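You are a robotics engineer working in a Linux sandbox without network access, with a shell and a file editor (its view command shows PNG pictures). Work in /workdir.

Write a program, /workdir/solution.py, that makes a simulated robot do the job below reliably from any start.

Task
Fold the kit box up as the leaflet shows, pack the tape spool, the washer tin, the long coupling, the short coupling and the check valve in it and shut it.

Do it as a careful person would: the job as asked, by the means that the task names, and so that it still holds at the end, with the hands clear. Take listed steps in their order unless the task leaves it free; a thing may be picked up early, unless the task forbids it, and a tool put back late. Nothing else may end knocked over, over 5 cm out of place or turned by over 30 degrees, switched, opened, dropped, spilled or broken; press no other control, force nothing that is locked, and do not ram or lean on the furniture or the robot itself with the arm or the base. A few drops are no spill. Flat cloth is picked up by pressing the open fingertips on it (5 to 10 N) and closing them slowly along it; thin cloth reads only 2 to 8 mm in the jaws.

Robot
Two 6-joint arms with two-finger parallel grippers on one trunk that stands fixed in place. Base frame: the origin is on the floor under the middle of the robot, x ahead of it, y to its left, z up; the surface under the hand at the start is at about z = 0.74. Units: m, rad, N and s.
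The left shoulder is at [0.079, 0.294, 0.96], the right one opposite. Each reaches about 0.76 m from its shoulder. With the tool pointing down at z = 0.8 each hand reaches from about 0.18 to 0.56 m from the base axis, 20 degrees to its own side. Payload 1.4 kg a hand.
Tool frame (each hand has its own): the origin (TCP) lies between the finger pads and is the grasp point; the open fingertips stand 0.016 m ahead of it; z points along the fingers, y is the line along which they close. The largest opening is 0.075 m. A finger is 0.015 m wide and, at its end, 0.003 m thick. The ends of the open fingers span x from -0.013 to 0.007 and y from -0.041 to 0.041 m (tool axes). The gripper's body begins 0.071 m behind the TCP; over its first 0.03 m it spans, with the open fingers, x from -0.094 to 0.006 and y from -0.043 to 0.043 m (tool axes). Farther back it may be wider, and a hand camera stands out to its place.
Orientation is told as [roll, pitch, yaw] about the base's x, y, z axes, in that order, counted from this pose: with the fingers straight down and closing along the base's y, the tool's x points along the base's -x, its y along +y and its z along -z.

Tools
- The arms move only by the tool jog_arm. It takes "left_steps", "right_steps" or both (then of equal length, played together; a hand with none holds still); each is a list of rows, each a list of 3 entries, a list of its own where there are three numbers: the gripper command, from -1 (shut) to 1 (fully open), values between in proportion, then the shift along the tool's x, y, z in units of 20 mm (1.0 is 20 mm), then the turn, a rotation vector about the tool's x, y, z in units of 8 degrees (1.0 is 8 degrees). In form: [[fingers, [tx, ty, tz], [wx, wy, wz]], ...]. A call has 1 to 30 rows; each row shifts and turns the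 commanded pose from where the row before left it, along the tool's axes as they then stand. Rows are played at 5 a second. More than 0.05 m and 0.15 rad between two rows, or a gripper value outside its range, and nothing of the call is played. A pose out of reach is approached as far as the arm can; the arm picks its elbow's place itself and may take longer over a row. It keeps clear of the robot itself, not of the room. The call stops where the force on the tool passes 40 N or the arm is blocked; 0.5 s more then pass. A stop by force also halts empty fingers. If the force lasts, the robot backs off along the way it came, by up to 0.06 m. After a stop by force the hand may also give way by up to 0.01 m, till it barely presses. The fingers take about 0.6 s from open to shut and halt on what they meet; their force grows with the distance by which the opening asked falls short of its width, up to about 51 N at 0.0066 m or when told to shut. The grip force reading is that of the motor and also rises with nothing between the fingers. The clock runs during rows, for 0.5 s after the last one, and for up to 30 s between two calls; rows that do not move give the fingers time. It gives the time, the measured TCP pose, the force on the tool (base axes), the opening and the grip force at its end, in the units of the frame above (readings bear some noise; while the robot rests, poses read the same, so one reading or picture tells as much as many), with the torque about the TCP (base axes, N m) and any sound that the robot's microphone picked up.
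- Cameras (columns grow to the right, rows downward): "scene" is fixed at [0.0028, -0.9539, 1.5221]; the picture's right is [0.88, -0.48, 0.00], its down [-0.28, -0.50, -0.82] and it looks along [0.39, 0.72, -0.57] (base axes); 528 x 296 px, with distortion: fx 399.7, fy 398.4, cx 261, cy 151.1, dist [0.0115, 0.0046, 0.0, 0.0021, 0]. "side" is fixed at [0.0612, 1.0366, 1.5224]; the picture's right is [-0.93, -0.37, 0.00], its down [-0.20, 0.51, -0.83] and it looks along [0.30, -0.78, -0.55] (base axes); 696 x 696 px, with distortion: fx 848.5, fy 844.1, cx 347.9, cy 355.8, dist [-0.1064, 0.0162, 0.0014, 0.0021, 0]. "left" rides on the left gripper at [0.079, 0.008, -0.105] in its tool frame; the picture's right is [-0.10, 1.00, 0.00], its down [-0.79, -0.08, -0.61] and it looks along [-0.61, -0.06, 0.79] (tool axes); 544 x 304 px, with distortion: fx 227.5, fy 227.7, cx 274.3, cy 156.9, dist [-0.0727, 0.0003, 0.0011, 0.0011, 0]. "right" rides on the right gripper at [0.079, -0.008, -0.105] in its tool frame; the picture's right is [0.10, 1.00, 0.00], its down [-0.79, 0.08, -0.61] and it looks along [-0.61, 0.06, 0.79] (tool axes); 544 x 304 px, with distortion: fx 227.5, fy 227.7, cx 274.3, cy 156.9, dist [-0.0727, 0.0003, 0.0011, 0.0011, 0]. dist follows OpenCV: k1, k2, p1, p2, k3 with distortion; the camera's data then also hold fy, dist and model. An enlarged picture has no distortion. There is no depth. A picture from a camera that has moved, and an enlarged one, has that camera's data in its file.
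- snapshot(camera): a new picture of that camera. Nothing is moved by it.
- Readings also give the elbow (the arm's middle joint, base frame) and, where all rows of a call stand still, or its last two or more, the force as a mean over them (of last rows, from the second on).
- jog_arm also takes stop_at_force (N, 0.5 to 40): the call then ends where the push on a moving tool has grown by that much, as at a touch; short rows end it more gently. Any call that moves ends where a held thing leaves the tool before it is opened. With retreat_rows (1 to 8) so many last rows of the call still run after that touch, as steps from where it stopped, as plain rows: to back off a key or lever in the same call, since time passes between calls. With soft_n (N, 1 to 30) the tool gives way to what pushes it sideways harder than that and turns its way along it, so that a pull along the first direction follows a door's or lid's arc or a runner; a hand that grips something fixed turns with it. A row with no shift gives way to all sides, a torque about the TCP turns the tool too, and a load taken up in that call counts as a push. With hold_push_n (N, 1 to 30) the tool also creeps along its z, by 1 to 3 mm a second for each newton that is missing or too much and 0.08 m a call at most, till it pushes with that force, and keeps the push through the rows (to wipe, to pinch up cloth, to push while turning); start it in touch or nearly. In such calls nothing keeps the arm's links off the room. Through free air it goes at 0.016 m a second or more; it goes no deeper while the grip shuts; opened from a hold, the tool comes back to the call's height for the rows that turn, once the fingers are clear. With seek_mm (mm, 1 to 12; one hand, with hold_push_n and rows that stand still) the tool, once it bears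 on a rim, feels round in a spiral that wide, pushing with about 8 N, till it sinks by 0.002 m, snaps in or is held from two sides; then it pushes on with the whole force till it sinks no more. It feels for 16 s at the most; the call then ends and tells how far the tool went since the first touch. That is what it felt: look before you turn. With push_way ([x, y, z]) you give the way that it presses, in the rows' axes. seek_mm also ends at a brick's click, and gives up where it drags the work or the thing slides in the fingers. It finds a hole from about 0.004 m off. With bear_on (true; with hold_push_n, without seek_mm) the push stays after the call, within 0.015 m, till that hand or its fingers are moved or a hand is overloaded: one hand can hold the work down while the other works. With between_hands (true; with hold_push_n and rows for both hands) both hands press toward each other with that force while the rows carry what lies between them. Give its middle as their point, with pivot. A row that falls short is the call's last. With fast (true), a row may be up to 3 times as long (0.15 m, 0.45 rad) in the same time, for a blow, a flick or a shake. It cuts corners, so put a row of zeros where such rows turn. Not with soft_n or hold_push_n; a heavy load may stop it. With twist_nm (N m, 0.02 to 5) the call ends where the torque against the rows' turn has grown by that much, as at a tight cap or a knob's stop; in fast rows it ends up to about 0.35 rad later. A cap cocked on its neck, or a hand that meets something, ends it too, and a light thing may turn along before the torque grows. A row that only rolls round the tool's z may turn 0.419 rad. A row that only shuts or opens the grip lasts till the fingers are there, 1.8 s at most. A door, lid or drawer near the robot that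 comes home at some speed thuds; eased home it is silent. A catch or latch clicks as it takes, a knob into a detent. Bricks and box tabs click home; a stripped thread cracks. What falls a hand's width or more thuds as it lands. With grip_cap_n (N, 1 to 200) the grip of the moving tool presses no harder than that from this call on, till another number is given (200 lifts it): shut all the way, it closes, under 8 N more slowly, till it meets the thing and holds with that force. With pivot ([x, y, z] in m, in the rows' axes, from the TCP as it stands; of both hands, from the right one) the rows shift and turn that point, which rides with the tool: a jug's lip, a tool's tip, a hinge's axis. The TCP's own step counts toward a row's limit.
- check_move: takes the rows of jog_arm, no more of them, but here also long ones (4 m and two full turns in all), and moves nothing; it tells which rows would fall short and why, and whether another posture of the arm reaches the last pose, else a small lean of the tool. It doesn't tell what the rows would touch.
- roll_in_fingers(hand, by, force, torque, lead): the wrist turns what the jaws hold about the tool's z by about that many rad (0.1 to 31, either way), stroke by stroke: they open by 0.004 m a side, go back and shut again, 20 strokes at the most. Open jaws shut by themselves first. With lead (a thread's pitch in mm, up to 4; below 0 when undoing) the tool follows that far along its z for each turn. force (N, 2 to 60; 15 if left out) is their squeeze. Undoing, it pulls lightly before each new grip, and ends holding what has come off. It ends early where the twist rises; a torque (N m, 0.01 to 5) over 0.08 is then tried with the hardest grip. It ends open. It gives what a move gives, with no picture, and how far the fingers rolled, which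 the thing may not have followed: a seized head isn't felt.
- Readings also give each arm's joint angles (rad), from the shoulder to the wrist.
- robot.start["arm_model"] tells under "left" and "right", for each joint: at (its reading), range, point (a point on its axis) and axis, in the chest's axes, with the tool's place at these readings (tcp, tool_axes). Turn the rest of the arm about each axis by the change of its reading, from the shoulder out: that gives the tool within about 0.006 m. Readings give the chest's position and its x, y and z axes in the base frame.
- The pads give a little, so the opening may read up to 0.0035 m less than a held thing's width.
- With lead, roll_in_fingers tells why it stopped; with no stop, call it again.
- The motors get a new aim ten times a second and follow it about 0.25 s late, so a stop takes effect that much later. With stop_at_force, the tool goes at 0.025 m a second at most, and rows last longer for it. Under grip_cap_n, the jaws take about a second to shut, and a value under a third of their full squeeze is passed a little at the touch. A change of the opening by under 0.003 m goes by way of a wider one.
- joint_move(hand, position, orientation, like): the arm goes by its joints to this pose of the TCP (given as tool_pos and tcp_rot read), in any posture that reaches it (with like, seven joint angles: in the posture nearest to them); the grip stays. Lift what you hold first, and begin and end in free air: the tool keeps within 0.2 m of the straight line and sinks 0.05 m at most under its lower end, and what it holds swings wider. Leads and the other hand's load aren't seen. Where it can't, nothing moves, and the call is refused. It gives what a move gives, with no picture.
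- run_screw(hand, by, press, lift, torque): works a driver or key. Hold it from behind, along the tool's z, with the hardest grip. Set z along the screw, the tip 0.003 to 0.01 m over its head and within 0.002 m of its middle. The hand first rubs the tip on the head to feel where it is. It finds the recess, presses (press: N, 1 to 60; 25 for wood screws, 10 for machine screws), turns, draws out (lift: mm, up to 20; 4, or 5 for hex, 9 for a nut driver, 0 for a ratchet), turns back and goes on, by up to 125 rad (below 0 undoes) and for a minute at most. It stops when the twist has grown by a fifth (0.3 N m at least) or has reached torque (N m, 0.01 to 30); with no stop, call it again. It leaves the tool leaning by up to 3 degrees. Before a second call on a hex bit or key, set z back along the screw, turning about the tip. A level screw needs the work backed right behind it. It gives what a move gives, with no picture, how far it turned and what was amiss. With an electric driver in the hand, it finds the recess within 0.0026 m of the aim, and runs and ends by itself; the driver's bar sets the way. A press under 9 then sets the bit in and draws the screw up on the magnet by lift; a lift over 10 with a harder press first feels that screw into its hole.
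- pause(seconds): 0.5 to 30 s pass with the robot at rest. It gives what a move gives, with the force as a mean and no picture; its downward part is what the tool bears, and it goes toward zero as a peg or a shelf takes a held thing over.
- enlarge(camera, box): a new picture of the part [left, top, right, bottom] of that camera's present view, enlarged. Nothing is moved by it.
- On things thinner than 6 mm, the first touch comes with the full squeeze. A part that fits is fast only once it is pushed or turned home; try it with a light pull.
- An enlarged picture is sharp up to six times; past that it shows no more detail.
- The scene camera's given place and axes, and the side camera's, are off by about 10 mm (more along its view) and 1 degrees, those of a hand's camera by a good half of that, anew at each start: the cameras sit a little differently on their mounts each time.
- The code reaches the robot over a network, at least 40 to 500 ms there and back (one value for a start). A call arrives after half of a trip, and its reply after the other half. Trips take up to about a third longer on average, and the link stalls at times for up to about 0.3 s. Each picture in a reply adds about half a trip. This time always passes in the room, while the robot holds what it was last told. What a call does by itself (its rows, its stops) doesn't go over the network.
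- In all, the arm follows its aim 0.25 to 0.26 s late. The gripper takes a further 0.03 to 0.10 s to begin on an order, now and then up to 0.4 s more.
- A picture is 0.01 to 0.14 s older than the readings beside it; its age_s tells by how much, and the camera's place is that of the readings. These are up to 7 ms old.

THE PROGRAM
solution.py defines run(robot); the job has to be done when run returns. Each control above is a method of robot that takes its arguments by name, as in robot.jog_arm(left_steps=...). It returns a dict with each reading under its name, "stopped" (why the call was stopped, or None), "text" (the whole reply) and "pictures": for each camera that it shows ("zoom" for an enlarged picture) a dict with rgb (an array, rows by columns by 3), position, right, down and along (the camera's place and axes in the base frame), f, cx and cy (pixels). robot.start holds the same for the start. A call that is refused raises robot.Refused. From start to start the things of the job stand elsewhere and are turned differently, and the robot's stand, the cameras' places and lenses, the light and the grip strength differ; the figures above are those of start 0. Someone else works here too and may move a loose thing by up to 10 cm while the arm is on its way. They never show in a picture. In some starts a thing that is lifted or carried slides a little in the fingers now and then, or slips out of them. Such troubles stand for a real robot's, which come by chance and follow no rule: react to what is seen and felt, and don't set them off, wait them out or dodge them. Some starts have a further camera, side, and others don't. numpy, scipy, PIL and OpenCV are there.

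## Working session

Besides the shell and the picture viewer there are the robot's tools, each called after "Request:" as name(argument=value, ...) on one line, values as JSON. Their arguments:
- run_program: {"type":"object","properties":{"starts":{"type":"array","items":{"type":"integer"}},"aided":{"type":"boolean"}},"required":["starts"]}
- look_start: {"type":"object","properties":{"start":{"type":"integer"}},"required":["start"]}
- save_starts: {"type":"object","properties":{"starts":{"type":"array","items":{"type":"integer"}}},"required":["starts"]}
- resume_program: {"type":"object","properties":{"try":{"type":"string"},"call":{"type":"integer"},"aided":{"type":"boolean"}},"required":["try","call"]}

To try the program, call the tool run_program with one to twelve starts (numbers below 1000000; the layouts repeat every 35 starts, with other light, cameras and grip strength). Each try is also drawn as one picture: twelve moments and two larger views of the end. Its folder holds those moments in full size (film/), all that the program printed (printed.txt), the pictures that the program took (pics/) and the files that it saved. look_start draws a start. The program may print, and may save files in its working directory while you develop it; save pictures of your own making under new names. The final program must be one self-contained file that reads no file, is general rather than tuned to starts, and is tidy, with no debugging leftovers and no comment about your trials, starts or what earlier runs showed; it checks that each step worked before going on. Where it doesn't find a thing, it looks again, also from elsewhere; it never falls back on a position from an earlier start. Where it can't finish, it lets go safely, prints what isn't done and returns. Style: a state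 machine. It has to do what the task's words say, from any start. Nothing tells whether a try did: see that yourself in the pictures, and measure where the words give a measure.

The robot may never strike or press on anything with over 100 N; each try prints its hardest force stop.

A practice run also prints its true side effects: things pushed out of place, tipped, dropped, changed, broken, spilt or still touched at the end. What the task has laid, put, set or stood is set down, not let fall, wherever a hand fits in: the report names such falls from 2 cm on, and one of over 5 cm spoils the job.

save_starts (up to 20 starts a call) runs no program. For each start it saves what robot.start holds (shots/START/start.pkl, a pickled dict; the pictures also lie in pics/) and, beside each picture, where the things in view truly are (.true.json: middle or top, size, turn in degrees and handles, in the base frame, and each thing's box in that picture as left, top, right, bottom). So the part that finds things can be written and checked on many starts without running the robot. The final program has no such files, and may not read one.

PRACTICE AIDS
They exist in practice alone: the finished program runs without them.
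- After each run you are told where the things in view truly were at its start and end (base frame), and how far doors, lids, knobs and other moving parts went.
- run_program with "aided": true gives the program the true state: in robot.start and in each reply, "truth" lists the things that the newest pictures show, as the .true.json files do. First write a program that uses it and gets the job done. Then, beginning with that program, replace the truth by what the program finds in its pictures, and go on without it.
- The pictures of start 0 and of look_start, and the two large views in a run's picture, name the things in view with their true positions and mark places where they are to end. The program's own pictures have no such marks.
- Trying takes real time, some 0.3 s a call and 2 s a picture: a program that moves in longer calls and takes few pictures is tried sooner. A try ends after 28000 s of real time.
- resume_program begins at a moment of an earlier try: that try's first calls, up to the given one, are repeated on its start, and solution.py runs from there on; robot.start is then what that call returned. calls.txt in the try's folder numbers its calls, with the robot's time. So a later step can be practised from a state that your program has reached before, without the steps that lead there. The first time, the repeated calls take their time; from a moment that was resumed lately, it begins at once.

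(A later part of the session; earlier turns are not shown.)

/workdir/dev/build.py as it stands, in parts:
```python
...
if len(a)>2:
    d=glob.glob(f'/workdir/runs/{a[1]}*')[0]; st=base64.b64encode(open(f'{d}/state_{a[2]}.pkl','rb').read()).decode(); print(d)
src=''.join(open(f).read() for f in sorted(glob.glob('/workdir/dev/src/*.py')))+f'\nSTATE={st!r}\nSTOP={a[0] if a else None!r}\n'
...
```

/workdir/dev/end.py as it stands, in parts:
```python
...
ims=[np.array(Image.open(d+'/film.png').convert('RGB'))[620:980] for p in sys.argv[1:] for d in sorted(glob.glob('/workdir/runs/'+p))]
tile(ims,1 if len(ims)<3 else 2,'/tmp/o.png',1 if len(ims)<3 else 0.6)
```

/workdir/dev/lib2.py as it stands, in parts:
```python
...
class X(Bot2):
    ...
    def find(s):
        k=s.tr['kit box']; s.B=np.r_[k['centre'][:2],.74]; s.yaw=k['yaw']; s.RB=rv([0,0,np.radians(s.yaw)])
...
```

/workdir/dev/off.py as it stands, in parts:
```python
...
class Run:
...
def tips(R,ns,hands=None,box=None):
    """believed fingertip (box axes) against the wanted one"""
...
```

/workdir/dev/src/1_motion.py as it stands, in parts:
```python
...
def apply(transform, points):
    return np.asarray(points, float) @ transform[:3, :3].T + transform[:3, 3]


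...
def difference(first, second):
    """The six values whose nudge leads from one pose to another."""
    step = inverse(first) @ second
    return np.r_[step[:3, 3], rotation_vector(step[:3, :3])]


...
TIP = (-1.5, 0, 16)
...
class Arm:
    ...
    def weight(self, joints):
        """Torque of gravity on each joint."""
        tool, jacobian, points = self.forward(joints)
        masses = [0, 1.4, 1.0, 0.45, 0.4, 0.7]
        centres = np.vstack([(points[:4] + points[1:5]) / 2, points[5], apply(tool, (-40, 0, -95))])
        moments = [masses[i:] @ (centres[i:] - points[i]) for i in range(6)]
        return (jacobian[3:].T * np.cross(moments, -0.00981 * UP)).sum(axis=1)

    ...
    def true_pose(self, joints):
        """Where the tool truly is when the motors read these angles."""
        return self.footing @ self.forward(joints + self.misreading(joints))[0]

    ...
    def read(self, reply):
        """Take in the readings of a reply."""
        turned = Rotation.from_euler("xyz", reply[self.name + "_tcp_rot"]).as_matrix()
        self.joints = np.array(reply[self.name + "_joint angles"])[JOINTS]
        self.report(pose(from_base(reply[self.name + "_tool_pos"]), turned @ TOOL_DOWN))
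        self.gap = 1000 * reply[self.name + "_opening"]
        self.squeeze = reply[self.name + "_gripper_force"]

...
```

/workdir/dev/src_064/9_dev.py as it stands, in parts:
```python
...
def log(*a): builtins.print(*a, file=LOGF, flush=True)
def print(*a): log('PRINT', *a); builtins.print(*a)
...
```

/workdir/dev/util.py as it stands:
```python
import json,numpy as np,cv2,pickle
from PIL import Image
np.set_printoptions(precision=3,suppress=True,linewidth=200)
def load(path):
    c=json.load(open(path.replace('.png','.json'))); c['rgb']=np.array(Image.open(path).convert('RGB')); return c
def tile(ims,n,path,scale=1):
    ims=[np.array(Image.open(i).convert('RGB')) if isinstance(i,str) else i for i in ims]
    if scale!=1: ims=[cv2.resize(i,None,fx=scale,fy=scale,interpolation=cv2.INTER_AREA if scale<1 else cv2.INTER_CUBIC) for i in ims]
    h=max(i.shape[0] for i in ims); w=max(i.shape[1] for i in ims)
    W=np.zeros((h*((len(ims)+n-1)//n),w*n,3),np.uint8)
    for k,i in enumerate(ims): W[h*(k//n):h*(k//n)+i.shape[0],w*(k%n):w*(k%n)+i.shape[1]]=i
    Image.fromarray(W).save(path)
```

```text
truly, at the start (base frame, m): kit box middle [0.436, -0.12, 0.741], turned 29.0 degrees; tape spool middle [0.371, 0.245, 0.748], turned -27.0 degrees; kit box inside top [0.435, -0.119, 0.743], turned 29.0 degrees; washer tin middle [0.525, 0.204, 0.75], turned 116.0 degrees; long coupling middle [0.373, -0.528, 0.761], turned 105.0 degrees; short coupling middle [0.234, -0.385, 0.754], turned -155.0 degrees; check valve middle [0.559, -0.333, 0.752], turned -153.0 degrees; kit box left lid wing middle [0.245, 0.006, 0.741], turned to 0.0 degrees (shut 90.0, open 0.0); kit box lid middle [0.34, 0.055, 0.741], turned to 0.0 degrees (shut 90.0, open 0.0); kit box lid flap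 middle [0.296, 0.136, 0.741], turned to 0.0 degrees (shut 90.0, open 0.0); kit box left back ear middle [0.285, -0.087, 0.741], turned to 0.0 degrees (shut 90.0, open 0.0); kit box back wall middle [0.387, -0.031, 0.741], turned to -0.0 degrees (shut 90.0, open 0.0); kit box right lid wing middle [0.432, 0.109, 0.741], turned to 0.0 degrees (shut 90.0, open 0.0); kit box left side middle [0.333, -0.177, 0.741], turned to 0.0 degrees (shut 90.0, open 0.0); kit box left front ear middle [0.383, -0.266, 0.741], turned to -0.0 degrees (shut 90.0, open 0.0); kit box right back ear middle [0.49, 0.025, 0.741], turned to 0.0 degrees (shut 90.0, open 0.0)
truly, at the end (base frame, m): kit box middle [0.396, -0.036, 0.741], turned 1.0 degrees; tape spool middle [0.374, 0.384, 0.748], turned -3.0 degrees; kit box inside top [0.396, -0.034, 0.743], turned 1.0 degrees; washer tin middle [0.5, 0.387, 0.75], turned 138.0 degrees; long coupling middle [0.373, -0.528, 0.761], turned 105.0 degrees; short coupling middle [0.234, -0.385, 0.754], turned -155.0 degrees; check valve middle [0.493, -0.386, 0.752], turned -160.0 degrees; kit box lid flap middle [0.393, 0.244, 0.782], turned to 52.1 degrees (shut 90.0, open 0.0); kit box left lid wing middle [0.307, 0.162, 0.776], turned to 92.3 degrees (shut 90.0, open 0.0); kit box lid middle [0.394, 0.162, 0.756], turned to -1.1 degrees (shut 90.0, open 0.0); kit box wall top middle [0.397, -0.109, 0.793], turned to 81.1 degrees (shut 90.0, open 0.0); kit box right lid wing middle [0.48, 0.165, 0.776], turned to 93.1 degrees (shut 90.0, open 0.0); kit box left front ear middle [0.335, -0.11, 0.767], turned to 89.6 degrees (shut 90.0, open 0.0); kit box front wall middle [0.397, -0.113, 0.767], turned to 89.5 degrees (shut 90.0, open 0.0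); kit box inner wall middle [0.397, -0.106, 0.768], turned to 98.0 degrees (shut 90.0, open 0.0); kit box right front ear middle [0.46, -0.108, 0.768], turned to 89.9 degrees (shut 90.0, open 0.0)
truly, parts that move: kit box left lid wing turns from 90 (shut) to 0 (open) degrees: 0 at the start, 0 to 172 on the way, 92.3 at the end; kit box lid turns from 90 (shut) to 0 (open) degrees: 0 at the start, -1.2 to 0.4 on the way, -1.1 at the end; kit box lid flap turns from 90 (shut) to 0 (open) degrees: 0 at the start, 0 to 105.6 on the way, 52.1 at the end; kit box left back ear turns from 90 (shut) to 0 (open) degrees: 0 at the start, -78.9 to 149.6 on the way, 80.9 at the end; kit box back wall turns from 90 (shut) to 0 (open) degrees: -0 at the start, -1.4 to 27.5 on the way, 7.5 at the end; kit box right lid wing turns from 90 (shut) to 0 (open) degrees: 0 at the start, 0 to 172 on the way, 93.1 at the end; kit box left side turns from 90 (shut) to 0 (open) degrees: 0 at the start, 0 to 161.6 on the way, 89.8 at the end; kit box left front ear turns from 90 (shut) to 0 (open) degrees: -0 at the start, -78.8 to 148.9 on the way, 89.6 at the end
While creasing the back wall: a move fell short.
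Not done: creasing the back wall; packing the parts; shutting the lid.

start 9: the program ran to its end; ended at 1798 s after 725 calls; force stops 1, the hardest at 43 N; side effects: none; picture: runs/066_start9/film.png
truly, at the start (base frame, m): kit box middle [0.373, -0.012, 0.741], turned -19.0 degrees; tape spool middle [0.27, 0.477, 0.748], turned -151.0 degrees; kit box inside top [0.373, -0.011, 0.743], turned -19.0 degrees; washer tin middle [0.489, 0.433, 0.75], turned 51.0 degrees; long coupling middle [0.607, -0.366, 0.761], turned 8.0 degrees; short coupling middle [0.352, -0.28, 0.754], turned -4.0 degrees; check valve middle [0.519, -0.119, 0.752], turned 161.0 degrees; kit box left lid wing middle [0.337, 0.214, 0.741], turned to 0.0 degrees (shut 90.0, open 0.0); kit box left back ear middle [0.294, 0.122, 0.741], turned to 0.0 degrees (shut 90.0, open 0.0); kit box lid middle [0.437, 0.176, 0.741], turned to 0.0 degrees (shut 90.0, open 0.0); kit box back wall middle [0.405, 0.085, 0.741], turned to -0.0 degrees (shut 90.0, open 0.0); kit box lid flap middle [0.466, 0.264, 0.741], turned to 0.0 degrees (shut 90.0, open 0.0); kit box left side middle [0.262, 0.025, 0.741], turned to 0.0 degrees (shut 90.0, open 0.0); kit box right lid wing middle [0.538, 0.145, 0.741], turned to 0.0 degrees (shut 90.0, open 0.0); kit box right back ear middle [0.516, 0.046, 0.741], turned to 0.0 degrees (shut 90.0, open 0.0); kit box right side middle [0.484, -0.05, 0.741], turned to 0.0 degrees (shut 90.0, open 0.0)
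truly, at the end (base frame, m): kit box middle [0.387, -0.039, 0.741], turned -1.0 degrees; tape spool middle [0.337, -0.053, 0.751], turned -167.0 degrees; kit box inside top [0.387, -0.037, 0.743], turned -1.0 degrees; washer tin middle [0.422, -0.064, 0.753], turned -30.0 degrees; long coupling middle [0.377, -0.013, 0.764], turned 40.0 degrees; short coupling middle [0.434, -0.007, 0.757], turned 65.0 degrees; check valve middle [0.548, -0.124, 0.752], turned 167.0 degrees; kit box lid flap middle [0.39, 0.231, 0.816], turned to 54.5 degrees (shut 90.0, open 0.0); kit box left lid wing middle [0.303, 0.154, 0.796], turned to 93.5 degrees (shut 90.0, open 0.0); kit box lid middle [0.389, 0.155, 0.776], turned to -0.7 degrees (shut 90.0, open 0.0); kit box right lid wing middle [0.475, 0.152, 0.796], turned to 94.0 degrees (shut 90.0, open 0.0); kit box wall top middle [0.386, -0.112, 0.793], turned to 84.2 degrees (shut 90.0, open 0.0); kit box left front ear middle [0.325, -0.112, 0.766], turned to 89.6 degrees (shut 90.0, open 0.0); kit box front wall middle [0.386, -0.116, 0.767], turned to 89.5 degrees (shut 90.0, open 0.0); kit box inner wall middle [0.386, -0.108, 0.768], turned to 94.9 degrees (shut 90.0, open 0.0); kit box back wall middle [0.388, 0.062, 0.749], turned to 17.0 degrees (shut 90.0, open 0.0)
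truly, parts that move: kit box left lid wing turns from 90 (shut) to 0 (open) degrees: 0 at the start, 0 to 172 on the way, 93.5 at the end; kit box left back ear turns from 90 (shut) to 0 (open) degrees: 0 at the start, -77.1 to 148.5 on the way, 86.7 at the end; kit box lid turns from 90 (shut) to 0 (open) degrees: 0 at the start, -0.7 to 0.2 on the way, -0.7 at the end; kit box back wall turns from 90 (shut) to 0 (open) degrees: -0 at the start, -1.5 to 52.4 on the way, 17 at the end; kit box lid flap turns from 90 (shut) to 0 (open) degrees: 0 at the start, 0 to 106.1 on the way, 54.5 at the end; kit box left side turns from 90 (shut) to 0 (open) degrees: 0 at the start, 0 to 160.8 on the way, 91.5 at the end; kit box right lid wing turns from 90 (shut) to 0 (open) degrees: 0 at the start, 0 to 172 on the way, 94 at the end; kit box right back ear turns from 90 (shut) to 0 (open) degrees: 0 at the start, -78.9 to 149.1 on the way, 80.4 at the end
While packing the parts: the check valve is out of reach.
While packing the parts: the check valve is out of reach.
While packing the parts: the check valve is out of reach.
While packing the parts: the check valve is out of reach.
While packing the parts: the check valve is out of reach.
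While packing the parts: the check valve is out of reach.
While packing the parts: the check valve is out of reach.
While packing the parts: the check valve is out of reach.
While packing the parts: the check valve is out of reach.
While packing the parts: the check valve is out of reach.
While packing the parts: the check valve is out of reach.
While packing the parts: the check valve is out of reach.
While packing the parts: the check valve is out of reach.
While packing the parts: the check valve is out of reach.
Not done: packing the parts; shutting the lid.

start 10: the program ran to its end; ended at 1832 s after 716 calls; force stops 0; side effects: none; picture: runs/066_start10/film.png
truly, at the start (base frame, m): kit box middle [0.486, -0.128, 0.741], turned 6.0 degrees; tape spool middle [0.432, 0.244, 0.748], turned 88.0 degrees; kit box inside top [0.486, -0.126, 0.743], turned 6.0 degrees; washer tin middle [0.752, 0.217, 0.75], turned -67.0 degrees; long coupling middle [0.338, -0.443, 0.761], turned 40.0 degrees; short coupling middle [0.314, -0.197, 0.754], turned -21.0 degrees; check valve middle [0.407, -0.378, 0.752], turned -154.0 degrees; kit box left front ear middle [0.38, -0.241, 0.741], turned to -0.0 degrees (shut 90.0, open 0.0); kit box inner wall middle [0.502, -0.286, 0.741], turned to -0.0 degrees (shut 90.0, open 0.0); kit box wall top middle [0.499, -0.258, 0.741], turned to -0.0 degrees (shut 90.0, open 0.0); kit box left lid wing middle [0.361, 0.064, 0.741], turned to 0.0 degrees (shut 90.0, open 0.0); kit box front wall middle [0.496, -0.229, 0.741], turned to -0.0 degrees (shut 90.0, open 0.0); kit box left back ear middle [0.36, -0.038, 0.741], turned to 0.0 degrees (shut 90.0, open 0.0); kit box left side middle [0.37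, -0.139, 0.741], turned to 0.0 degrees (shut 90.0, open 0.0); kit box lid middle [0.467, 0.071, 0.741], turned to 0.0 degrees (shut 90.0, open 0.0); kit box back wall middle [0.476, -0.026, 0.741], turned to -0.0 degrees (shut 90.0, open 0.0)
truly, at the end (base frame, m): kit box middle [0.386, -0.029, 0.741], turned 0.0 degrees; tape spool middle [0.338, -0.049, 0.751], turned 148.0 degrees; kit box inside top [0.386, -0.027, 0.743], turned 0.0 degrees; washer tin middle [0.726, 0.203, 0.761], turned -100.0 degrees; long coupling middle [0.376, -0.003, 0.764], turned 92.0 degrees; short coupling middle [0.429, 0.005, 0.757], turned 46.0 degrees; check valve middle [0.333, 0.004, 0.755], turned -53.0 degrees; kit box lid flap middle [0.385, 0.24, 0.819], turned to 53.2 degrees (shut 90.0, open 0.0); kit box left lid wing middle [0.299, 0.162, 0.798], turned to 93.2 degrees (shut 90.0, open 0.0); kit box lid middle [0.385, 0.165, 0.778], turned to -0.6 degrees (shut 90.0, open 0.0); kit box right lid wing middle [0.471, 0.162, 0.798], turned to 93.9 degrees (shut 90.0, open 0.0); kit box wall top middle [0.386, -0.102, 0.793], turned to 84.4 degrees (shut 90.0, open 0.0); kit box left front ear middle [0.324, -0.102, 0.767], turned to 89.6 degrees (shut 90.0, open 0.0); kit box front wall middle [0.386, -0.106, 0.767], turned to 89.5 degrees (shut 90.0, open 0.0); kit box inner wall middle [0.386, -0.099, 0.768], turned to 94.8 degrees (shut 90.0, open 0.0); kit box right front ear middle [0.449, -0.102, 0.768], turned to 89.6 degrees (shut 90.0, open 0.0)
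truly, parts that move: kit box left front ear turns from 90 (shut) to 0 (open) degrees: -0 at the start, -78.6 to 150.3 on the way, 89.6 at the end; kit box inner wall turns from 90 (shut) to 0 (open) degrees: -0 at the start, -0 to 110.4 on the way, 94.8 at the end; kit box wall top turns from 90 (shut) to 0 (open) degrees: -0 at the start, -0 to 97.5 on the way, 84.4 at the end; kit box left lid wing turns from 90 (shut) to 0 (open) degrees: 0 at the start, 0 to 172 on the way, 93.2 at the end; kit box front wall turns from 90 (shut) to 0 (open) degrees: -0 at the start, -0.1 to 90.7 on the way, 89.5 at the end; kit box left back ear turns from 90 (shut) to 0 (open) degrees: 0 at the start, -78.6 to 148.6 on the way, 84.8 at the end; kit box left side turns from 90 (shut) to 0 (open) degrees: 0 at the start, 0 to 161.2 on the way, 90.9 at the end; kit box lid turns from 90 (shut) to 0 (open) degrees: 0 at the start, -0.6 to 0.2 on the way, -0.6 at the end
While packing the parts: the washer tin is out of reach.
While packing the parts: the washer tin is out of reach.
While packing the parts: the washer tin is out of reach.
While packing the parts: the washer tin is out of reach.
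While packing the parts: the washer tin is out of reach.
While packing the parts: the washer tin is out of reach.
While packing the parts: the washer tin is out of reach.
While packing the parts: the washer tin is out of reach.
While packing the parts: the washer tin is out of reach.
While packing the parts: the washer tin is out of reach.
While packing the parts: the washer tin is out of reach.
While packing the parts: the washer tin is out of reach.
While packing the parts: the washer tin is out of reach.
While packing the parts: the washer tin is out of reach.
Not done: packing the parts; shutting the lid.

start 17: the program ran to its end; ended at 1769 s after 761 calls; force stops 1, the hardest at 40 N; side effects: none; picture: runs/066_start17/film.png
truly, at the start (base frame, m): kit box middle [0.337, -0.185, 0.741], turned 128.0 degrees; tape spool middle [0.359, 0.258, 0.748], turned -23.0 degrees; kit box inside top [0.335, -0.186, 0.743], turned 128.0 degrees; washer tin middle [0.507, 0.221, 0.75], turned -70.0 degrees; long coupling middle [0.418, -0.51, 0.761], turned 155.0 degrees; short coupling middle [0.568, -0.358, 0.754], turned -92.0 degrees; check valve middle [0.257, -0.538, 0.752], turned -165.0 degrees; kit box lid middle [0.181, -0.309, 0.741], turned to -0.0 degrees (shut 90.0, open 0.0); kit box back wall middle [0.257, -0.248, 0.741], turned to -0.0 degrees (shut 90.0, open 0.0); kit box left lid wing middle [0.244, -0.394, 0.741], turned to 0.0 degrees (shut 90.0, open 0.0); kit box left back ear middle [0.33, -0.34, 0.741], turned to 0.0 degrees (shut 90.0, open 0.0); kit box lid flap middle [0.108, -0.366, 0.741], turned to -0.0 degrees (shut 90.0, open 0.0); kit box right lid wing middle [0.112, -0.227, 0.741], turned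 to 0.0 degrees (shut 90.0, open 0.0); kit box right back ear middle [0.184, -0.157, 0.741], turned to 0.0 degrees (shut 90.0, open 0.0); kit box left side middle [0.41, -0.277, 0.741], turned to -0.0 degrees (shut 90.0, open 0.0); kit box right side middle [0.264, -0.093, 0.741], turned to 0.0 degrees (shut 90.0, open 0.0)
truly, at the end (base frame, m): kit box middle [0.382, 0.044, 0.742], turned -180.0 degrees; tape spool middle [0.364, 0.384, 0.748], turned 1.0 degrees; kit box inside top [0.382, 0.042, 0.743], turned -180.0 degrees; washer tin middle [0.5, 0.385, 0.75], turned -49.0 degrees; long coupling middle [0.418, -0.51, 0.761], turned 155.0 degrees; short coupling middle [0.568, -0.358, 0.754], turned -92.0 degrees; check valve middle [0.257, -0.538, 0.752], turned -165.0 degrees; kit box lid flap middle [0.383, -0.24, 0.758], turned to 52.2 degrees (shut 90.0, open 0.0); kit box right lid wing middle [0.297, -0.159, 0.761], turned to 92.5 degrees (shut 90.0, open 0.0); kit box wall top middle [0.382, 0.117, 0.793], turned to 83.8 degrees (shut 90.0, open 0.0); kit box lid middle [0.383, -0.156, 0.741], turned to 0.0 degrees (shut 90.0, open 0.0); kit box right front ear middle [0.32, 0.117, 0.767], turned to 89.6 degrees (shut 90.0, open 0.0); kit box front wall middle [0.382, 0.12, 0.767], turned to 89.5 degrees (shut 90.0, open 0.0); kit box inner wall middle [0.382, 0.113, 0.768], turned to 95.3 degrees (shut 90.0, open 0.0); kit box left lid wing middle [0.478, -0.159, 0.759], turned to 65.8 degrees (shut 90.0, open 0.0); kit box left front ear middle [0.444, 0.117, 0.767], turned to 89.6 degrees (shut 90.0, open 0.0)
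truly, parts that move: kit box lid turns from 90 (shut) to 0 (open) degrees: -0 at the start, -0.3 to 0.3 on the way, 0 at the end; kit box back wall turns from 90 (shut) to 0 (open) degrees: -0 at the start, -1.5 to 1.7 on the way, -0 at the end; kit box left lid wing turns from 90 (shut) to 0 (open) degrees: 0 at the start, 0 to 119.4 on the way, 65.8 at the end; kit box left back ear turns from 90 (shut) to 0 (open) degrees: 0 at the start, -75.2 to 148 on the way, 78.8 at the end; kit box lid flap turns from 90 (shut) to 0 (open) degrees: -0 at the start, -0 to 103.5 on the way, 52.2 at the end; kit box right lid wing turns from 90 (shut) to 0 (open) degrees: 0 at the start, 0 to 172 on the way, 92.5 at the end; kit box right back ear turns from 90 (shut) to 0 (open) degrees: 0 at the start, -78.7 to 150.3 on the way, 81.6 at the end; kit box left side turns from 90 (shut) to 0 (open) degrees: -0 at the start, -0.2 to 160.1 on the way, 90.4 at the end
While creasing the side walls: the box won't slide into place.
Not done: standing the lid's wings and flap up; creasing the back wall; packing the parts; shutting the lid.
```

```bash
cd /workdir; for s in 0 5 6 17 2; do echo "--- $s"; sed -n '/== FOLD_LID/,/== CREASE_BACK/p' runs/066_start$s/log.txt | grep -v '^==' | sed 's/front=.*flap=/flap=/; s/S[nf]=[^ ]* //g; s/E[nf][FB]=[^ ]* *//g' | python -c "
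import sys,re
L=[re.sub(r'(\d\.\d)\d+',r'\1',l.strip()).replace('push_over ','') for l in sys.stdin]
print(' | '.join(L[:34]))"; done; tail -qn1 runs/066_*/log.txt | tr '\n' ' '
```

```text
--- 0
. 498 Wn=62 | . 499 Wn=70 | raised ('wing', -1) (64.1, 33.4) | . 500 Wn=172 | pressed ('wing', -1) 169.7 27.4 | . 501 Wn=93 | . 506 Wf=87 | . 507 Wf=96 | raised ('wing', 1) (96.8, 20.5) | . 508 Wf=49 | . 513 flap=65 | . 514 flap=78 | raised flap (73.9, 31.7) | . 515 flap=104 | pressed flap 107.9 32.4 | . 516 flap=54 | FIT#35 0.9 391.8 -31.4 -1.6 (393 -32 -1) flap=54(54) Wn=91(93) Wf=51(49) | . 531 Wf=75 | . 532 Wf=96 | raised ('wing', 1) (95.9, 26.9) | . 533 Wf=52 | FIT#36 0.9 391.2 -32.3 -1.4 (392 -33 -1) flap=54(54) Wn=91(93) Wf=54(52) | . 547 Wf=81 | . 548 Wf=96 | raised ('wing', 1) (96.7, 26.6) | . 549 Wf=53 | FIT#37 0.9 390.2 -32.7 -1.3 (392 -33 -1) flap=54(54) Wn=91(93) Wf=54(53) | . 562 Wf=80 | . 563 Wf=97 | raised ('wing', 1) (97.8, 26.9) | . 564 Wf=54 | . 565 holding_down y=-34 | FIT#38 0.9 390.1 -33.1 -1.2 (392 -34 -1) flap=53(53) Wn=91(93) Wf=55(54) | . 579 Wf=84
--- 5
. 481 Wn=58 | . 482 Wn=63 | raised ('wing', -1) (54.5, 34.3) | . 483 Wn=66 | raised ('wing', -1) (58.3, 33.9) | . 484 Wn=79 | raised ('wing', -1) (76.2, 33.0) | . 485 Wn=114 | pressed ('wing', -1) -129.1 1.0 | . 486 Wn=64 | . 488 Wf=37 | . 489 Wf=34 | . 490 Wf=42 | . 493 Wf=53 | raised ('wing', 1) (147.9, 25.3) | . 500 flap=63 | . 501 flap=74 | raised flap (65.3, 28.5) | . 502 flap=101 | pressed flap 107.2 28.5 | . 503 flap=52 | FIT#34 0.9 387.1 -35.6 0.1 (388 -36 0) flap=51(52) Wn=64(64) Wf=53(53) | . 518 Wn=85 | . 519 Wn=94 | raised ('wing', -1) (93.0, 31.9) | . 520 Wn=172 | pressed ('wing', -1) 168.6 30.7 | . 521 Wn=93 | . 528 Wf=75 | . 529 Wf=97 | raised ('wing', 1) (97.9, 31.5) | . 530 Wf=67 | FIT#35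 0.9 387.0 -35.5 0.1 (388 -36 0) flap=51(51) Wn=91(93) Wf=67(67) | . 540 Wf=51
--- 6
. 568 Wn=62 | . 569 Wn=69 | raised ('wing', -1) (62.2, 32.7) | . 570 Wn=113 | pressed ('wing', -1) -149.9 2.3 | . 571 Wn=64 | . 578 Wf=70 | . 579 Wf=86 | raised ('wing', 1) (79.6, 28.0) | . 580 Wf=172 | pressed ('wing', 1) 171.7 29.6 | . 581 Wf=94 | . 585 flap=64 | . 586 flap=70 | raised flap (63.9, 32.8) | . 587 flap=101 | pressed flap 105.2 32.2 | . 588 flap=52 | FIT#46 0.9 390.4 -33.9 -0.4 (391 -33 0) flap=51(52) Wn=64(64) Wf=93(94) | . 601 Wn=87 | . 602 Wn=97 | raised ('wing', -1) (98.7, 32.5) | . 603 Wn=64 | FIT#47 0.9 390.3 -33.5 -0.4 (391 -33 0) flap=51(52) Wn=64(64) Wf=93(94) | . 615 Wn=86 | . 616 Wn=96 | raised ('wing', -1) (97.2, 33.5) | . 617 Wn=64 | FIT#48 0.9 390.2 -33.3 -0.5 (391 -33 0) flap=50(52) Wn=64(64) Wf=93(94) | . 629 Wn=87 | . 630 Wn=97 | raised ('wing', -1) (97.5, 33.8) | . 631 Wn=64 | FIT#49 0.9 390.1 -33.6 -0.5 (391 -33 0) flap=50(52) Wn=64(64) Wf=93(94)
--- 17
. 643 carry_by_wall x=418 | . 644 carry_by_wall x=385 y=43 yaw=1 | FIT#53 0.9 382.8 41.5 0.6 (385 43 1) flap=25(26) Wn=31(31) Wf=64(66) | . 658 Wn=59 | . 659 Wn=75 | raised ('wing', -1) (71.7, 33.3) | . 660 Wn=172 | pressed ('wing', -1) 166.9 33.2 | . 661 Wn=93 | . 665 Wf=83 | . 666 Wf=98 | raised ('wing', 1) (97.0, 27.8) | . 667 Wf=66 | . 670 flap=68 | . 671 flap=81 | raised flap (81.9, 30.3) | . 672 flap=104 | pressed flap 110.9 32.7 | . 673 flap=53 | FIT#54 0.9 381.9 41.5 0.5 (384 43 0) flap=52(53) Wn=91(92) Wf=65(66) | . 688 Wf=88 | . 689 Wf=98 | raised ('wing', 1) (98.8, 26.6) | . 690 Wf=66 | FIT#55 0.9 381.8 41.6 0.5 (384 43 0) flap=52(53) Wn=91(92) Wf=66(66) | . 705 Wf=85 | . 706 Wf=98 | raised ('wing', 1) (97.7, 32.1) | . 707 Wf=66 | . 708 holding_down x=383 | FIT#56 0.9 381.2 42.0 0.4 (383 44 0)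 flap=51(52) Wn=91(92) Wf=66(66) | . 722 Wf=89 | . 723 Wf=98 | raised ('wing', 1) (99.2, 25.5)
--- 2
. 620 Wn=83 | . 621 Wn=95 | raised ('wing', -1) (91.1, 32.6) | . 622 Wn=172 | pressed ('wing', -1) 169.7 30.9 | . 623 Wn=92 | . 625 Wf=34 | . 630 Wf=71 | . 631 Wf=83 | raised ('wing', 1) (80.6, 29.2) | . 632 Wf=172 | pressed ('wing', 1) 172.3 34.0 | . 633 Wf=93 | . 639 flap=62 | . 640 flap=71 | raised flap (67.1, 32.4) | . 641 flap=100 | pressed flap 105.6 32.8 | . 642 flap=51 | FIT#49 0.9 382.3 -33.8 -3.2 (383 -33 -3) flap=49(51) Wn=91(92) Wf=92(93)
END clock 1477.9 real 1423 END clock 855.5 real 761 END clock 1831.6 real 1742 END clock 1769.0 real 1730 END clock 1780.2 real 1767 END clock 2104.8 real 1750 END clock 1380.3 real 1236 END clock 1393.2 real 1378 END clock 1696.1 real 1641 END clock 1649.3 real 1469 END clock 1748.2 real 1730 END clock 1797.5 real 1750 
```

```bash
cd /workdir && cat > dev/lg.py <<'E'
"""lg.py run FROM [TO] [max]  condensed log"""
import sys,re,glob
a=sys.argv; t=open(glob.glob(f'/workdir/runs/{a[1]}')[0]+'/log.txt').read()
i=t.find(a[2]); j=t.find(a[3],i+1) if len(a)>3 and a[3]!='-' else -1
L=[]
for l in t[i:j].split('\n'):
    l=re.sub(r'(\d\.\d\d)\d+',r'\1',l.strip()); l=re.sub(r' +',' ',l)
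    if l.startswith('=='): l='=='+l.split()[3]
    if l.startswith('FIT'): l=re.sub(r' (\w+)=(-?\d+)\((-?\d+)\)',lambda m:m[0] if abs(int(m[2])-int(m[3]))>6 and m[1][0]!='E' or 3<int(m[3])<45 else '',l)
    if l.startswith('pinch'): l=re.sub(r'\((\d+), (\d+)\),?',r'\1/\2',l)
    l=re.sub(r'^\. (\d+) (\w{3})\w*',r'\1\2',l); L.append(l[:170])
print(' | '.join(L[:int(a[4]) if len(a)>4 else 60]))
E
grep -h TEXT runs/066_*/log.txt | cut -c1-150; cat > /tmp/a.py <<'E'
exec(open('dev/off.py').read())
R=Run('066_start5'); tips(R,range(486,495))
E
python /tmp/a.py; for s in 0 2 5 6 8 9 10 17; do echo -n "$s: "; grep "pressed ('side\|== FOLD_SIDES" runs/066_start$s/log.txt | awk '{if($1=="==")printf "| "; else printf "%s%d/%d ",($3=="1)"?"f":"n"),$4,$5}'; echo; done
```

```text
   TEXT 303 roll_front_wall ['stopped in row 6 (right hand): the held thing left the tool; the commanded pose is now the measured one']
   TEXT 308 roll_front_wall ['heard: click, click']
   TEXT 148 crease ['stopped in row 6 (right hand): the held thing left the tool; the commanded pose is now the measured one']
   TEXT 204 crease ["right hand out of reach, approached as far as the arm can: row 2 (row 2: the arm would meet the robot's body; short by 0.003 m an
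   TEXT 205 let_go ["right hand out of reach, approached as far as the arm can: row 1 (row 1: the arm would meet the robot's body; short by 0.009 m an
   TEXT 276 roll_front_wall ['heard: click, click']
   TEXT 294 crease ['stopped in row 7 (left hand): the force on the tool passed its limit at 40 N (the readings are from after the stop); the commande
   TEXT 444 roll_front_wall ['stopped in row 4 (left hand): the held thing left the tool; the commanded pose is now the measured one']
   TEXT 445 roll_front_wall ['stopped in row 1 (left hand): the held thing left the tool; the commanded pose is now the measured one']
   TEXT 450 roll_front_wall ['heard: click, click']
   TEXT 369 roll_front_wall ['stopped in row 6 (right hand): the held thing left the tool; the commanded pose is now the measured one']
   TEXT 374 roll_front_wall ['heard: click, click']
   TEXT 91 transfer ['stopped in row 9 (right hand): the held thing left the tool; the commanded pose is now the measured one']
   TEXT 155 crease ['stopped in row 3 (right hand): the held thing left the tool; the commanded pose is now the measured one']
   TEXT 296 crease ['stopped in row 6 (right hand): the force on the tool passed its limit at 40 N (the readings are from after the stop); the command
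   TEXT 297 roll_front_wall ['stopped in row 7 (right hand): the held thing left the tool; the commanded pose is now the measured one']
   TEXT 302 roll_front_wall ['heard: click, click']
   TEXT 435 crease ['stopped in row 6 (left hand): the force on the tool passed its limit at 44 N (the readings are from after the stop); the commande
   TEXT 436 crease ['stopped in row 5 (left hand): the force on the tool passed its limit at 40 N (the readings are from after the stop); the commande
   TEXT 401 roll_front_wall ['stopped in row 7 (right hand): the held thing left the tool; the commanded pose is now the measured one']
   TEXT 406 roll_front_wall ['heard: click, click']
   TEXT 673 crease ['stopped in row 6 (left hand): the arm was blocked (hand on something outside); the commanded pose is now the measured one']
   TEXT 437 roll_front_wall ['stopped in row 4 (right hand): the held thing left the tool; the commanded pose is now the measured one']
   TEXT 442 roll_front_wall ['heard: click, click']
   TEXT 709 carry_by_wall ["left hand out of reach, approached as far as the arm can: row 1 (row 1: the arm can't take that pose from this posture; sh
   TEXT 329 roll_front_wall ['heard: click, click']
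   TEXT 487 crease ['stopped in row 6 (left hand): the force on the tool passed its limit at 43 N (the readings are from after the stop); the commande
486 push_over l [-122.  219.   86.] err [-4.8  2.7 -1.6] F [0. 0. 0.] w 0.0
487 push_over l [117. 219.  86.] err [-5.3  0.1 -8.8] F [0. 0. 0.] w 0.0
488 push_over l [117. 219.  29.] err [4.5 1.1 0. ] F [0. 0. 0.] w 0.0
489 push_over l [117. 219.  29.] err [ 2.3  1.  -0.9] F [0. 0. 0.] w 0.0
490 push_over l [117. 219.  29.] err [-7.   1.4 -1.3] F [0. 0. 0.] w 0.0
491 push_over l [117. 219.  29.] err [-4.1  0.4  1.3] F [0. 0. 0.] w 0.0
492 push_over l [117. 219.  29.] err [-5.7  1.  -0.3] F [0. 0. 0.] w 0.0
493 push_over l [106. 219.  30.] err [-31.9   3.6 -16.8] F [-4.6 -0.   0.5] w 0.0
494 push_over l [100. 219.  31.] err [-32.    4.3 -16.3] F [-3.9 -0.   0.2] w 0.0
0: | f156/45 f166/48 f166/47 n152/42 n161/44 | 
2: | f158/41 f161/53 f168/50 n150/37 n161/45 | 
5: | f156/50 f165/50 f165/49 n150/38 n160/48 | 
6: | f156/50 f166/49 f166/49 n152/41 n162/46 | 
8: | f156/45 f161/47 f169/42 n148/35 n177/69 | n160/45 n161/45 | 
9: | f154/49 f164/48 f164/47 n151/44 n160/39 | 
10: | f155/50 f165/50 f166/46 n151/41 n161/44 | 
17: | f158/49 f167/48 f168/45 n153/38 n163/46 | 
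```

```bash
cd /workdir && python dev/lg.py 066_start3 '== CREASE_SIDES' - 24; echo; python dev/lg.py 066_start7 '== CREASE_SIDES' - 70;  cat > /tmp/a.py <<'E'
exec(open('dev/off.py').read())
R=Run('066_start3'); ns=[c['n'] for c in R.calls if c['by']=='drag']; tips(R,ns[-12:-6]); builtins.print(R.job.table_edge)
E
python /tmp/a.py; grep -h 'misfits\|edge' runs/066_*/log.txt | tr '\n' ';'
```

```text
==94 | 98dra x=447 y=-118 yaw=-20 | FIT#2 1.00 446.4 -119.1 -20.2 (447 -118 -20) | 107dra yaw=-16 | FIT#3 1.00 446.5 -119.0 -15.7 (447 -118 -16) | 116dra yaw=-13 | FIT#4 0.99 446.2 -119.5 -12.5 (447 -119 -13) | 125dra y=-120 yaw=-11 | FIT#5 1.00 445.9 -120.2 -11.0 (447 -120 -11) | FIT#6 1.00 445.6 -120.6 -9.9 (446 -120 -10) | 143dra yaw=-9 | FIT#7 1.00 445.5 -121.0 -9.3 (446 -120 -9) | PRINT While creasing the side walls: the box won't slide into place. | ==151 | FIT#8 1.00 447.3 -120.2 -9.3 (446 -120 -9) | FIT#9 0.99 445.3 -121.2 -8.4 (446 -121 -8) | FIT#10 1.00 446.0 -120.8 -8.0 (446 -120 -8) | FIT#11 1.00 445.5 -121.4 -7.5 (446 -121 -8) | 186dra x=445 yaw=-7 | FIT#12 0.99 444.9 -121.8 -7.3 (445 -121 -7) | FIT#13 1.00 444.9 -121.9 -7.2 (445 -121 -7) | FIT#14 1.00 444.9 -122.3 -7.2 (445 -121 -7) | PRINT While creasing the side walls: the box won't slide into place. | ==212

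==73 | 77dra x=454 y=101 | FIT#1 0.94 452.6 100.5 2.5 (454 101 3) Sn=29(0) | FIT#2 0.90 449.9 100.3 2.7 (454 101 3) | table [-146.5 -1.1 -1. ] | 88cre Sn=3 x=452 | 89cre Sn=5 | 90cre Sn=12 | 91cre Sn=19 | 92cre Sn=25 | 93cre Sn=32 | 94cre Sn=39 | pinch (-142.2, 0) True [52/11 52/10 49/11 48/10 48/10 47/15 47/14] | 95cre Sn=12 | FIT#3 0.94 451.2 101.0 2.5 (452 101 3) Sn=19(12) | ==99 | 103dra x=399 y=117 | FIT#4 0.74 395.4 118.3 2.2 (399 117 2) Sn=0(12) | FIT#5 0.62 397.4 117.5 1.6 (399 117 2) | table [144.5 -22.2 -2.4] | 117cre Sf=3 | 118cre Sf=6 | 119cre Sf=14 | 120cre Sf=20 | 121cre Sf=26 | 122cre Sf=33 | 123cre Sf=40 | pinch (142.2, -20) True [56/13 55/12 55/10 48/12 48/11 48/12 48/11] | 124cre Sf=14 | FIT#6 0.78 398.3 118.9 1.7 (400 118 2) Sn=9(12) Sf=16(14) | ==128 | 132dra x=436 y=124 yaw=1 | FIT#7 0.87 434.6 124.3 1.2 (436 124 1) Sn=29(12) Sf=21(14) | 141dra x=440 | FIT#8 0.99 439.2 124.5 1.0 (440 125 1) Sn=15(12) Sf=15(14) | FIT#9 0.97 439.4 125.1 1.1 (441 125 1) Sn=13(12) Sf=14(14) | FIT#10 0.90 439.2 125.2 1.1 (441 125 1) Sn=13(12) Sf=14(14) | FIT#11 0.89 439.8 125.3 1.0 (441 125 1) Sn=12(12) Sf=14(14) | FIT#12 0.96 439.8 125.0 1.0 (441 125 1) Sn=13(12) Sf=14(14) | PRINT While creasing the side walls: the box won't slide into place. | ==185 | FIT#13 0.92 440.4 124.3 0.9 (441 125 1) Sn=13(12) Sf=16(14) | FIT#14 0.99 439.7 124.6 1.1 (441 125 1) Sn=13(12) Sf=15(14) | FIT#15 0.90 439.9 125.4 1.1 (441 125 1) Sn=13(12) Sf=14(14) | FIT#16 0.99 439.8 124.9 1.1 (441 125 1) Sn=12(12) Sf=14(14) | FIT#17 0.97 440.2 125.2 1.1 (441 125 1) Sn=13(12) Sf=14(14) | FIT#18 0.91 440.2 125.5 1.1 (441 125 1) Sn=12(12) Sf=14(14) | FIT#19 0.82 440.0 125.7 1.1 (441 125 1) Sn=13(12) Sf=13(14) | PRINT While creasing the side walls: the box won't slide into place. | ==246 | FIT#20 0.99 440.9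 124.5 1.1 (441 125 1) Sn=15(12) Sf=17(14) | FIT#21 0.86 440.1 125.7 1.1 (441 125 1) Sn=13(12) Sf=14(14) | FIT#22 0.97 440.3 125.2 1.2 (441 125 1) Sn=15(12) Sf=15(14) | FIT#23 0.90 440.2 125.9 1.2 (441 125 1) Sn=13(12) Sf=14(14) | 281dra x=442 | FIT#24 0.91 440.3 125.8 1.2 (442 125 1) Sn=13(12) Sf=14(14) | FIT#25 0.86 440.2 125.8 1.1 (442 125 1) Sn=13(12) Sf=14(14) | FIT#26 0.91 440.5 125.6 1.2 (442 125 1) Sn=13(12) Sf=14(14) | PRINT While creasing the side walls: the box won't slide into place. | ==307 | FIT#27 0.99 441.0 125.0 1.1 (442 125 1) Sn=13(12) Sf=17(14) | FIT#28 0.95 440.4 125.7 1.2 (442 125 1) Sn=13(12) Sf=14(14) | 324dra y=126 | FIT#29 0.89 440.5 126.1 1.2 (442 126 1) Sn=12(12) Sf=14(14) | FIT#30 0.87 440.5 126.1 1.2 (442 126 1) Sn=13(12) Sf=13(14) | FIT#31 0.93 440.5 125.7 1.2 (442 126 1) Sn=13(12) Sf=15(14) | FIT#32 0.76 440.8 126.9 1.2 (442 126 1) Sn=13(12) Sf=14(14) | FIT#33 0.73 440.5 126.6 1.3 (442 126 1) Sn=13(12) Sf=14(14) | PRINT While creasing the side walls: the box won't slide into place. | ==368
796 drag l [ -5. 166.   4.] err [3.8 0.4 3.1] F [0. 0. 0.] w 0.0 r [ 10. -33.   4.] err [-13.8  13.8   2.8] F [0. 0. 0.] w 0.0
797 drag l [ -5. 166.  40.] err [ 9.8 -2.3  7.8] F [0. 0. 0.] w 0.0 r [ 10. -33.  40.] err [-6.  16.9  5.8] F [0. 0. 0.] w 0.0
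802 drag r [ -0. -30.  40.] err [-9.7 11.5  1.9] F [0. 0. 0.] w 0.0
803 drag l [ -0. 170.  40.] err [ 6.  -1.9  5.9] F [0. 0. 0.] w 0.0
804 drag l [  0. 170.   2.] err [-2.9  2.2 -1.9] F [ 0.  0. -8.] w 0.0 r [  0. -30.   2.] err [-12.7  10.5   0.3] F [ 0.  0. -8.] w 0.0
805 drag l [ -5. 166.   4.] err [4.3 2.2 2.1] F [0. 0. 0.] w 0.0 r [ 10. -34.   4.] err [-13.3  15.2   2.6] F [0. 0. 0.] w 0.0
292
misfits 1.7 12 24 [1.4 1.7 1.7 1.7];  edge 240 0.115;misfits 2.1 12 24 [1.5 1.6 2.1 2.2];  edge 192 0.098;misfits 1.1 12 24 [1.5 1.6 1.7 1.9];  edge 292 0.109;misfits 2.7 10 19 [1.4 1.4 1.8 1.8];  edge 244 0.069;misfits 2.1 12 23 [1.7 1.8 1.8 2.1];  edge 290 0.103;misfits 3.0 11 23 [1.9 1.9 2.8 3.5];  edge 292 0.101;misfits 1.7 12 24 [1.6 1.6 1.6 1.7];  edge 238 0.11;misfits 1.3 12 24 [1.7 1.8 1.8 2.2];  edge 240 0.112;misfits 1.9 11 23 [1.7 1.7 2.1 2.5];  edge 242 0.109;misfits 2.6 11 20 [2.4 2.5 2.6 3.4];  edge 290 0.114;misfits 1.8 11 23 [1.8 1.8 1.9 1.9];  edge 194 0.098;misfits 1.5 12 23 [1.4 1.5 1.5 1.8];  edge 192 0.101;
```

```bash
cd /workdir && cat > /tmp/a.py <<'E'
exec(open('dev/off.py').read())
np.set_printoptions(precision=0,suppress=True)
D={}
for s in [0,1,2,3,4,5,6,7,8,9,10,17]:
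    R=Run(f'066_start{s}')
    for a0 in R.job.driver.arms:
        rows=[]
        for c,nx in zip(R.calls,R.calls[1:]):
            if c['name']=='jog_arm' and a0.name+'_steps' in c['args'] and c['by'] in('view_table','view_blank','take_station','go_home') and c['args'][a0.name+'_steps']<30:
                a=copy.copy(a0); A=c['arms'][a.name]; a.heading=A['heading']; a.read(c['r'])
                tip=np.linalg.norm(apply(a.tool,TIP)-apply(a.true_pose(A['wanted']),TIP))
                rows.append((A['heading'],1000*(A['wanted']-a.joints),a.weight(a.joints),tip,c['by'],c['n']))
        D[s,a0.name]=rows
        H,Mi,W=[np.array([r[i] for r in rows]) for i in range(3)]
        co=np.array([np.linalg.lstsq(np.c_[H[:,j],np.ones(len(H))],Mi[:,j],rcond=None)[0] for j in range(6)])
        res=Mi-H*co[:,0]-co[:,1]
        builtins.print(s,a0.name[0],'tip',round(np.mean([r[3] for r in rows]),1),'lag',co[:,0].round().astype(int),'bias',co[:,1].round().astype(int),'res',res.std(axis=0).round().astype(int))
pickle.dump(D,open('/tmp/D.pkl','wb'))
E
python /tmp/a.py
```

```text
0 l tip 2.5 lag [ 1  1 -3 -2 -4 -3] bias [-3 -2 -3 -2 -4 -3] res [6 4 5 4 6 5]
0 r tip 3.0 lag [ 2  3  2 -8 -3  1] bias [-1 -3 10 -9  1  0] res [ 4  6 17 14  4  4]
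1 l tip 2.3 lag [ 2  3  0 -6  0 -2] bias [ 0 -1 -1 -1  0 -1] res [2 5 6 4 3 3]
1 r tip 3.5 lag [ 4  6  0 -4 -1 -1] bias [-2  4 -7  4 -4 -3] res [11 24 15 12 17 10]
2 l tip 3.5 lag [ 1  3  0  1 -4  1] bias [-6 -4 -4 -2 -4 -4] res [6 6 7 8 7 4]
2 r tip 3.2 lag [ 0  2 -1  1 -1 -3] bias [-1 -2  1 -3 -1  0] res [ 3  4 12 13  3  3]
3 l tip 5.2 lag [  0  15 -10  -3   0  -2] bias [  0 -18  38 -23   0  -1] res [ 3 18 36 22  3  3]
3 r tip 5.8 lag [ 8  1 -3 -2 -2  6] bias [ -7   0   3 -10   1  -9] res [10  3  6  7  2  9]
4 l tip 2.2 lag [ 3  3 -1 -5 -3  1] bias [-1 -3  2 -4 -1 -2] res [ 3  5 10  7  3  5]
4 r tip 2.8 lag [-1 10  0 -6  2  2] bias [  1 -12  15 -12   1   3] res [ 4 15 22 16  4  7]
5 l tip 2.7 lag [ 4  5  1 -1 -2  0] bias [ 1 -6  5 -5  1  1] res [6 9 9 8 6 6]
5 r tip 2.2 lag [ 1  4 -1 -2 -2 -2] bias [ 0 -3  3 -2  0 -2] res [2 4 9 9 3 3]
6 l tip 3.4 lag [ 1  2 -2 -7 -4 -3] bias [-3 -2  4 -8 -2 -4] res [ 5  5 11 10  5  4]
6 r tip 2.3 lag [ 0  1  1 -3  2  1] bias [ 3 -2  7 -3  0  1] res [ 3  4 11 10  3  3]
7 l tip 8.3 lag [-2  2 -4 -7  4 -6] bias [ 18   6   7 -17   2   7] res [16 11  6 13  3  8]
7 r tip 3.6 lag [ 2  0  0  6 -3  6] bias [ 2  1 -3  5 -7 -4] res [4 3 5 8 6 7]
8 l tip 3.5 lag [ 1  3 -2  1  2 -3] bias [ 0  1 -7 -1 -1  1] res [10  9 12 12  8 10]
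8 r tip 2.9 lag [-1  3 -3 -1 -1 -1] bias [ 2 -6  8 -7 -1  1] res [ 4  7 10  8  3  4]
9 l tip 3.1 lag [1 5 4 3 3 0] bias [ -1 -12   9 -11   0  -2] res [ 3 17 12 10  5  3]
9 r tip 2.5 lag [ 1  2 -3 -2 -1 -1] bias [ 1  0  1 -6 -1 -1] res [3 4 6 5 3 4]
10 l tip 2.3 lag [ 2  2  4  2 -2  2] bias [  0  -3   9 -12   0   1] res [ 2  5 11  9  3  3]
10 r tip 2.8 lag [ 1  2 -1  0 -5 -2] bias [ -3  -3  11 -11   1  -2] res [ 3  5 12  8  3  3]
17 l tip 3.1 lag [ 0  0 -2 -6  2 -3] bias [-2  0 -2 -3  0  1] res [4 5 8 6 6 3]
17 r tip 2.6 lag [-1  1 -4 -4 -4 -4] bias [-3 -2  1 -2 -1 -2] res [5 5 8 8 3 7]
```

```bash
cd /workdir && cat > /tmp/a.py <<'E'
exec(open('dev/off.py').read())
import matplotlib; matplotlib.use('Agg'); import matplotlib.pyplot as plt
fig,ax=plt.subplots(4,3,figsize=(15,9))
for x,(s,h) in zip(ax.ravel(),[(3,0),(3,1),(7,0),(7,1),(0,1),(4,1),(9,0),(2,0),(8,0),(6,0),(10,1),(17,1)]):
    R=Run(f'066_start{s}'); a0=R.job.driver.arms[h]; rows=[]
    for c in R.calls:
        if c['name']=='jog_arm' and a0.name+'_steps' in c['args'] and c['by'] in('view_table','view_blank','take_station','go_home') and c['args'][a0.name+'_steps']<30:
            a=copy.copy(a0); A=c['arms'][a.name]; a.heading=A['heading']; a.read(c['r'])
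            rows.append(np.r_[c['n'],apply(a.tool,TIP)-apply(a.true_pose(A['wanted']),TIP),np.degrees(difference(a.true_pose(A['wanted']),a.tool)[3:])*3])
    rows=np.array(rows); x.plot(rows[:,0],rows[:,1:4],'.-'); x.plot(rows[:,0],rows[:,4:],':'); x.set_title(f'{s} {a0.name}'); x.set_ylim(-20,20); x.grid()
plt.tight_layout(); plt.savefig('/tmp/o.png',dpi=75)
E
python /tmp/a.py
```

```text
Traceback (most recent call last):
  File "/tmp/a.py", line 2, in <module>
    import matplotlib; matplotlib.use('Agg'); import matplotlib.pyplot as plt
    ^^^^^^^^^^^^^^^^^
ModuleNotFoundError: No module named 'matplotlib'
```

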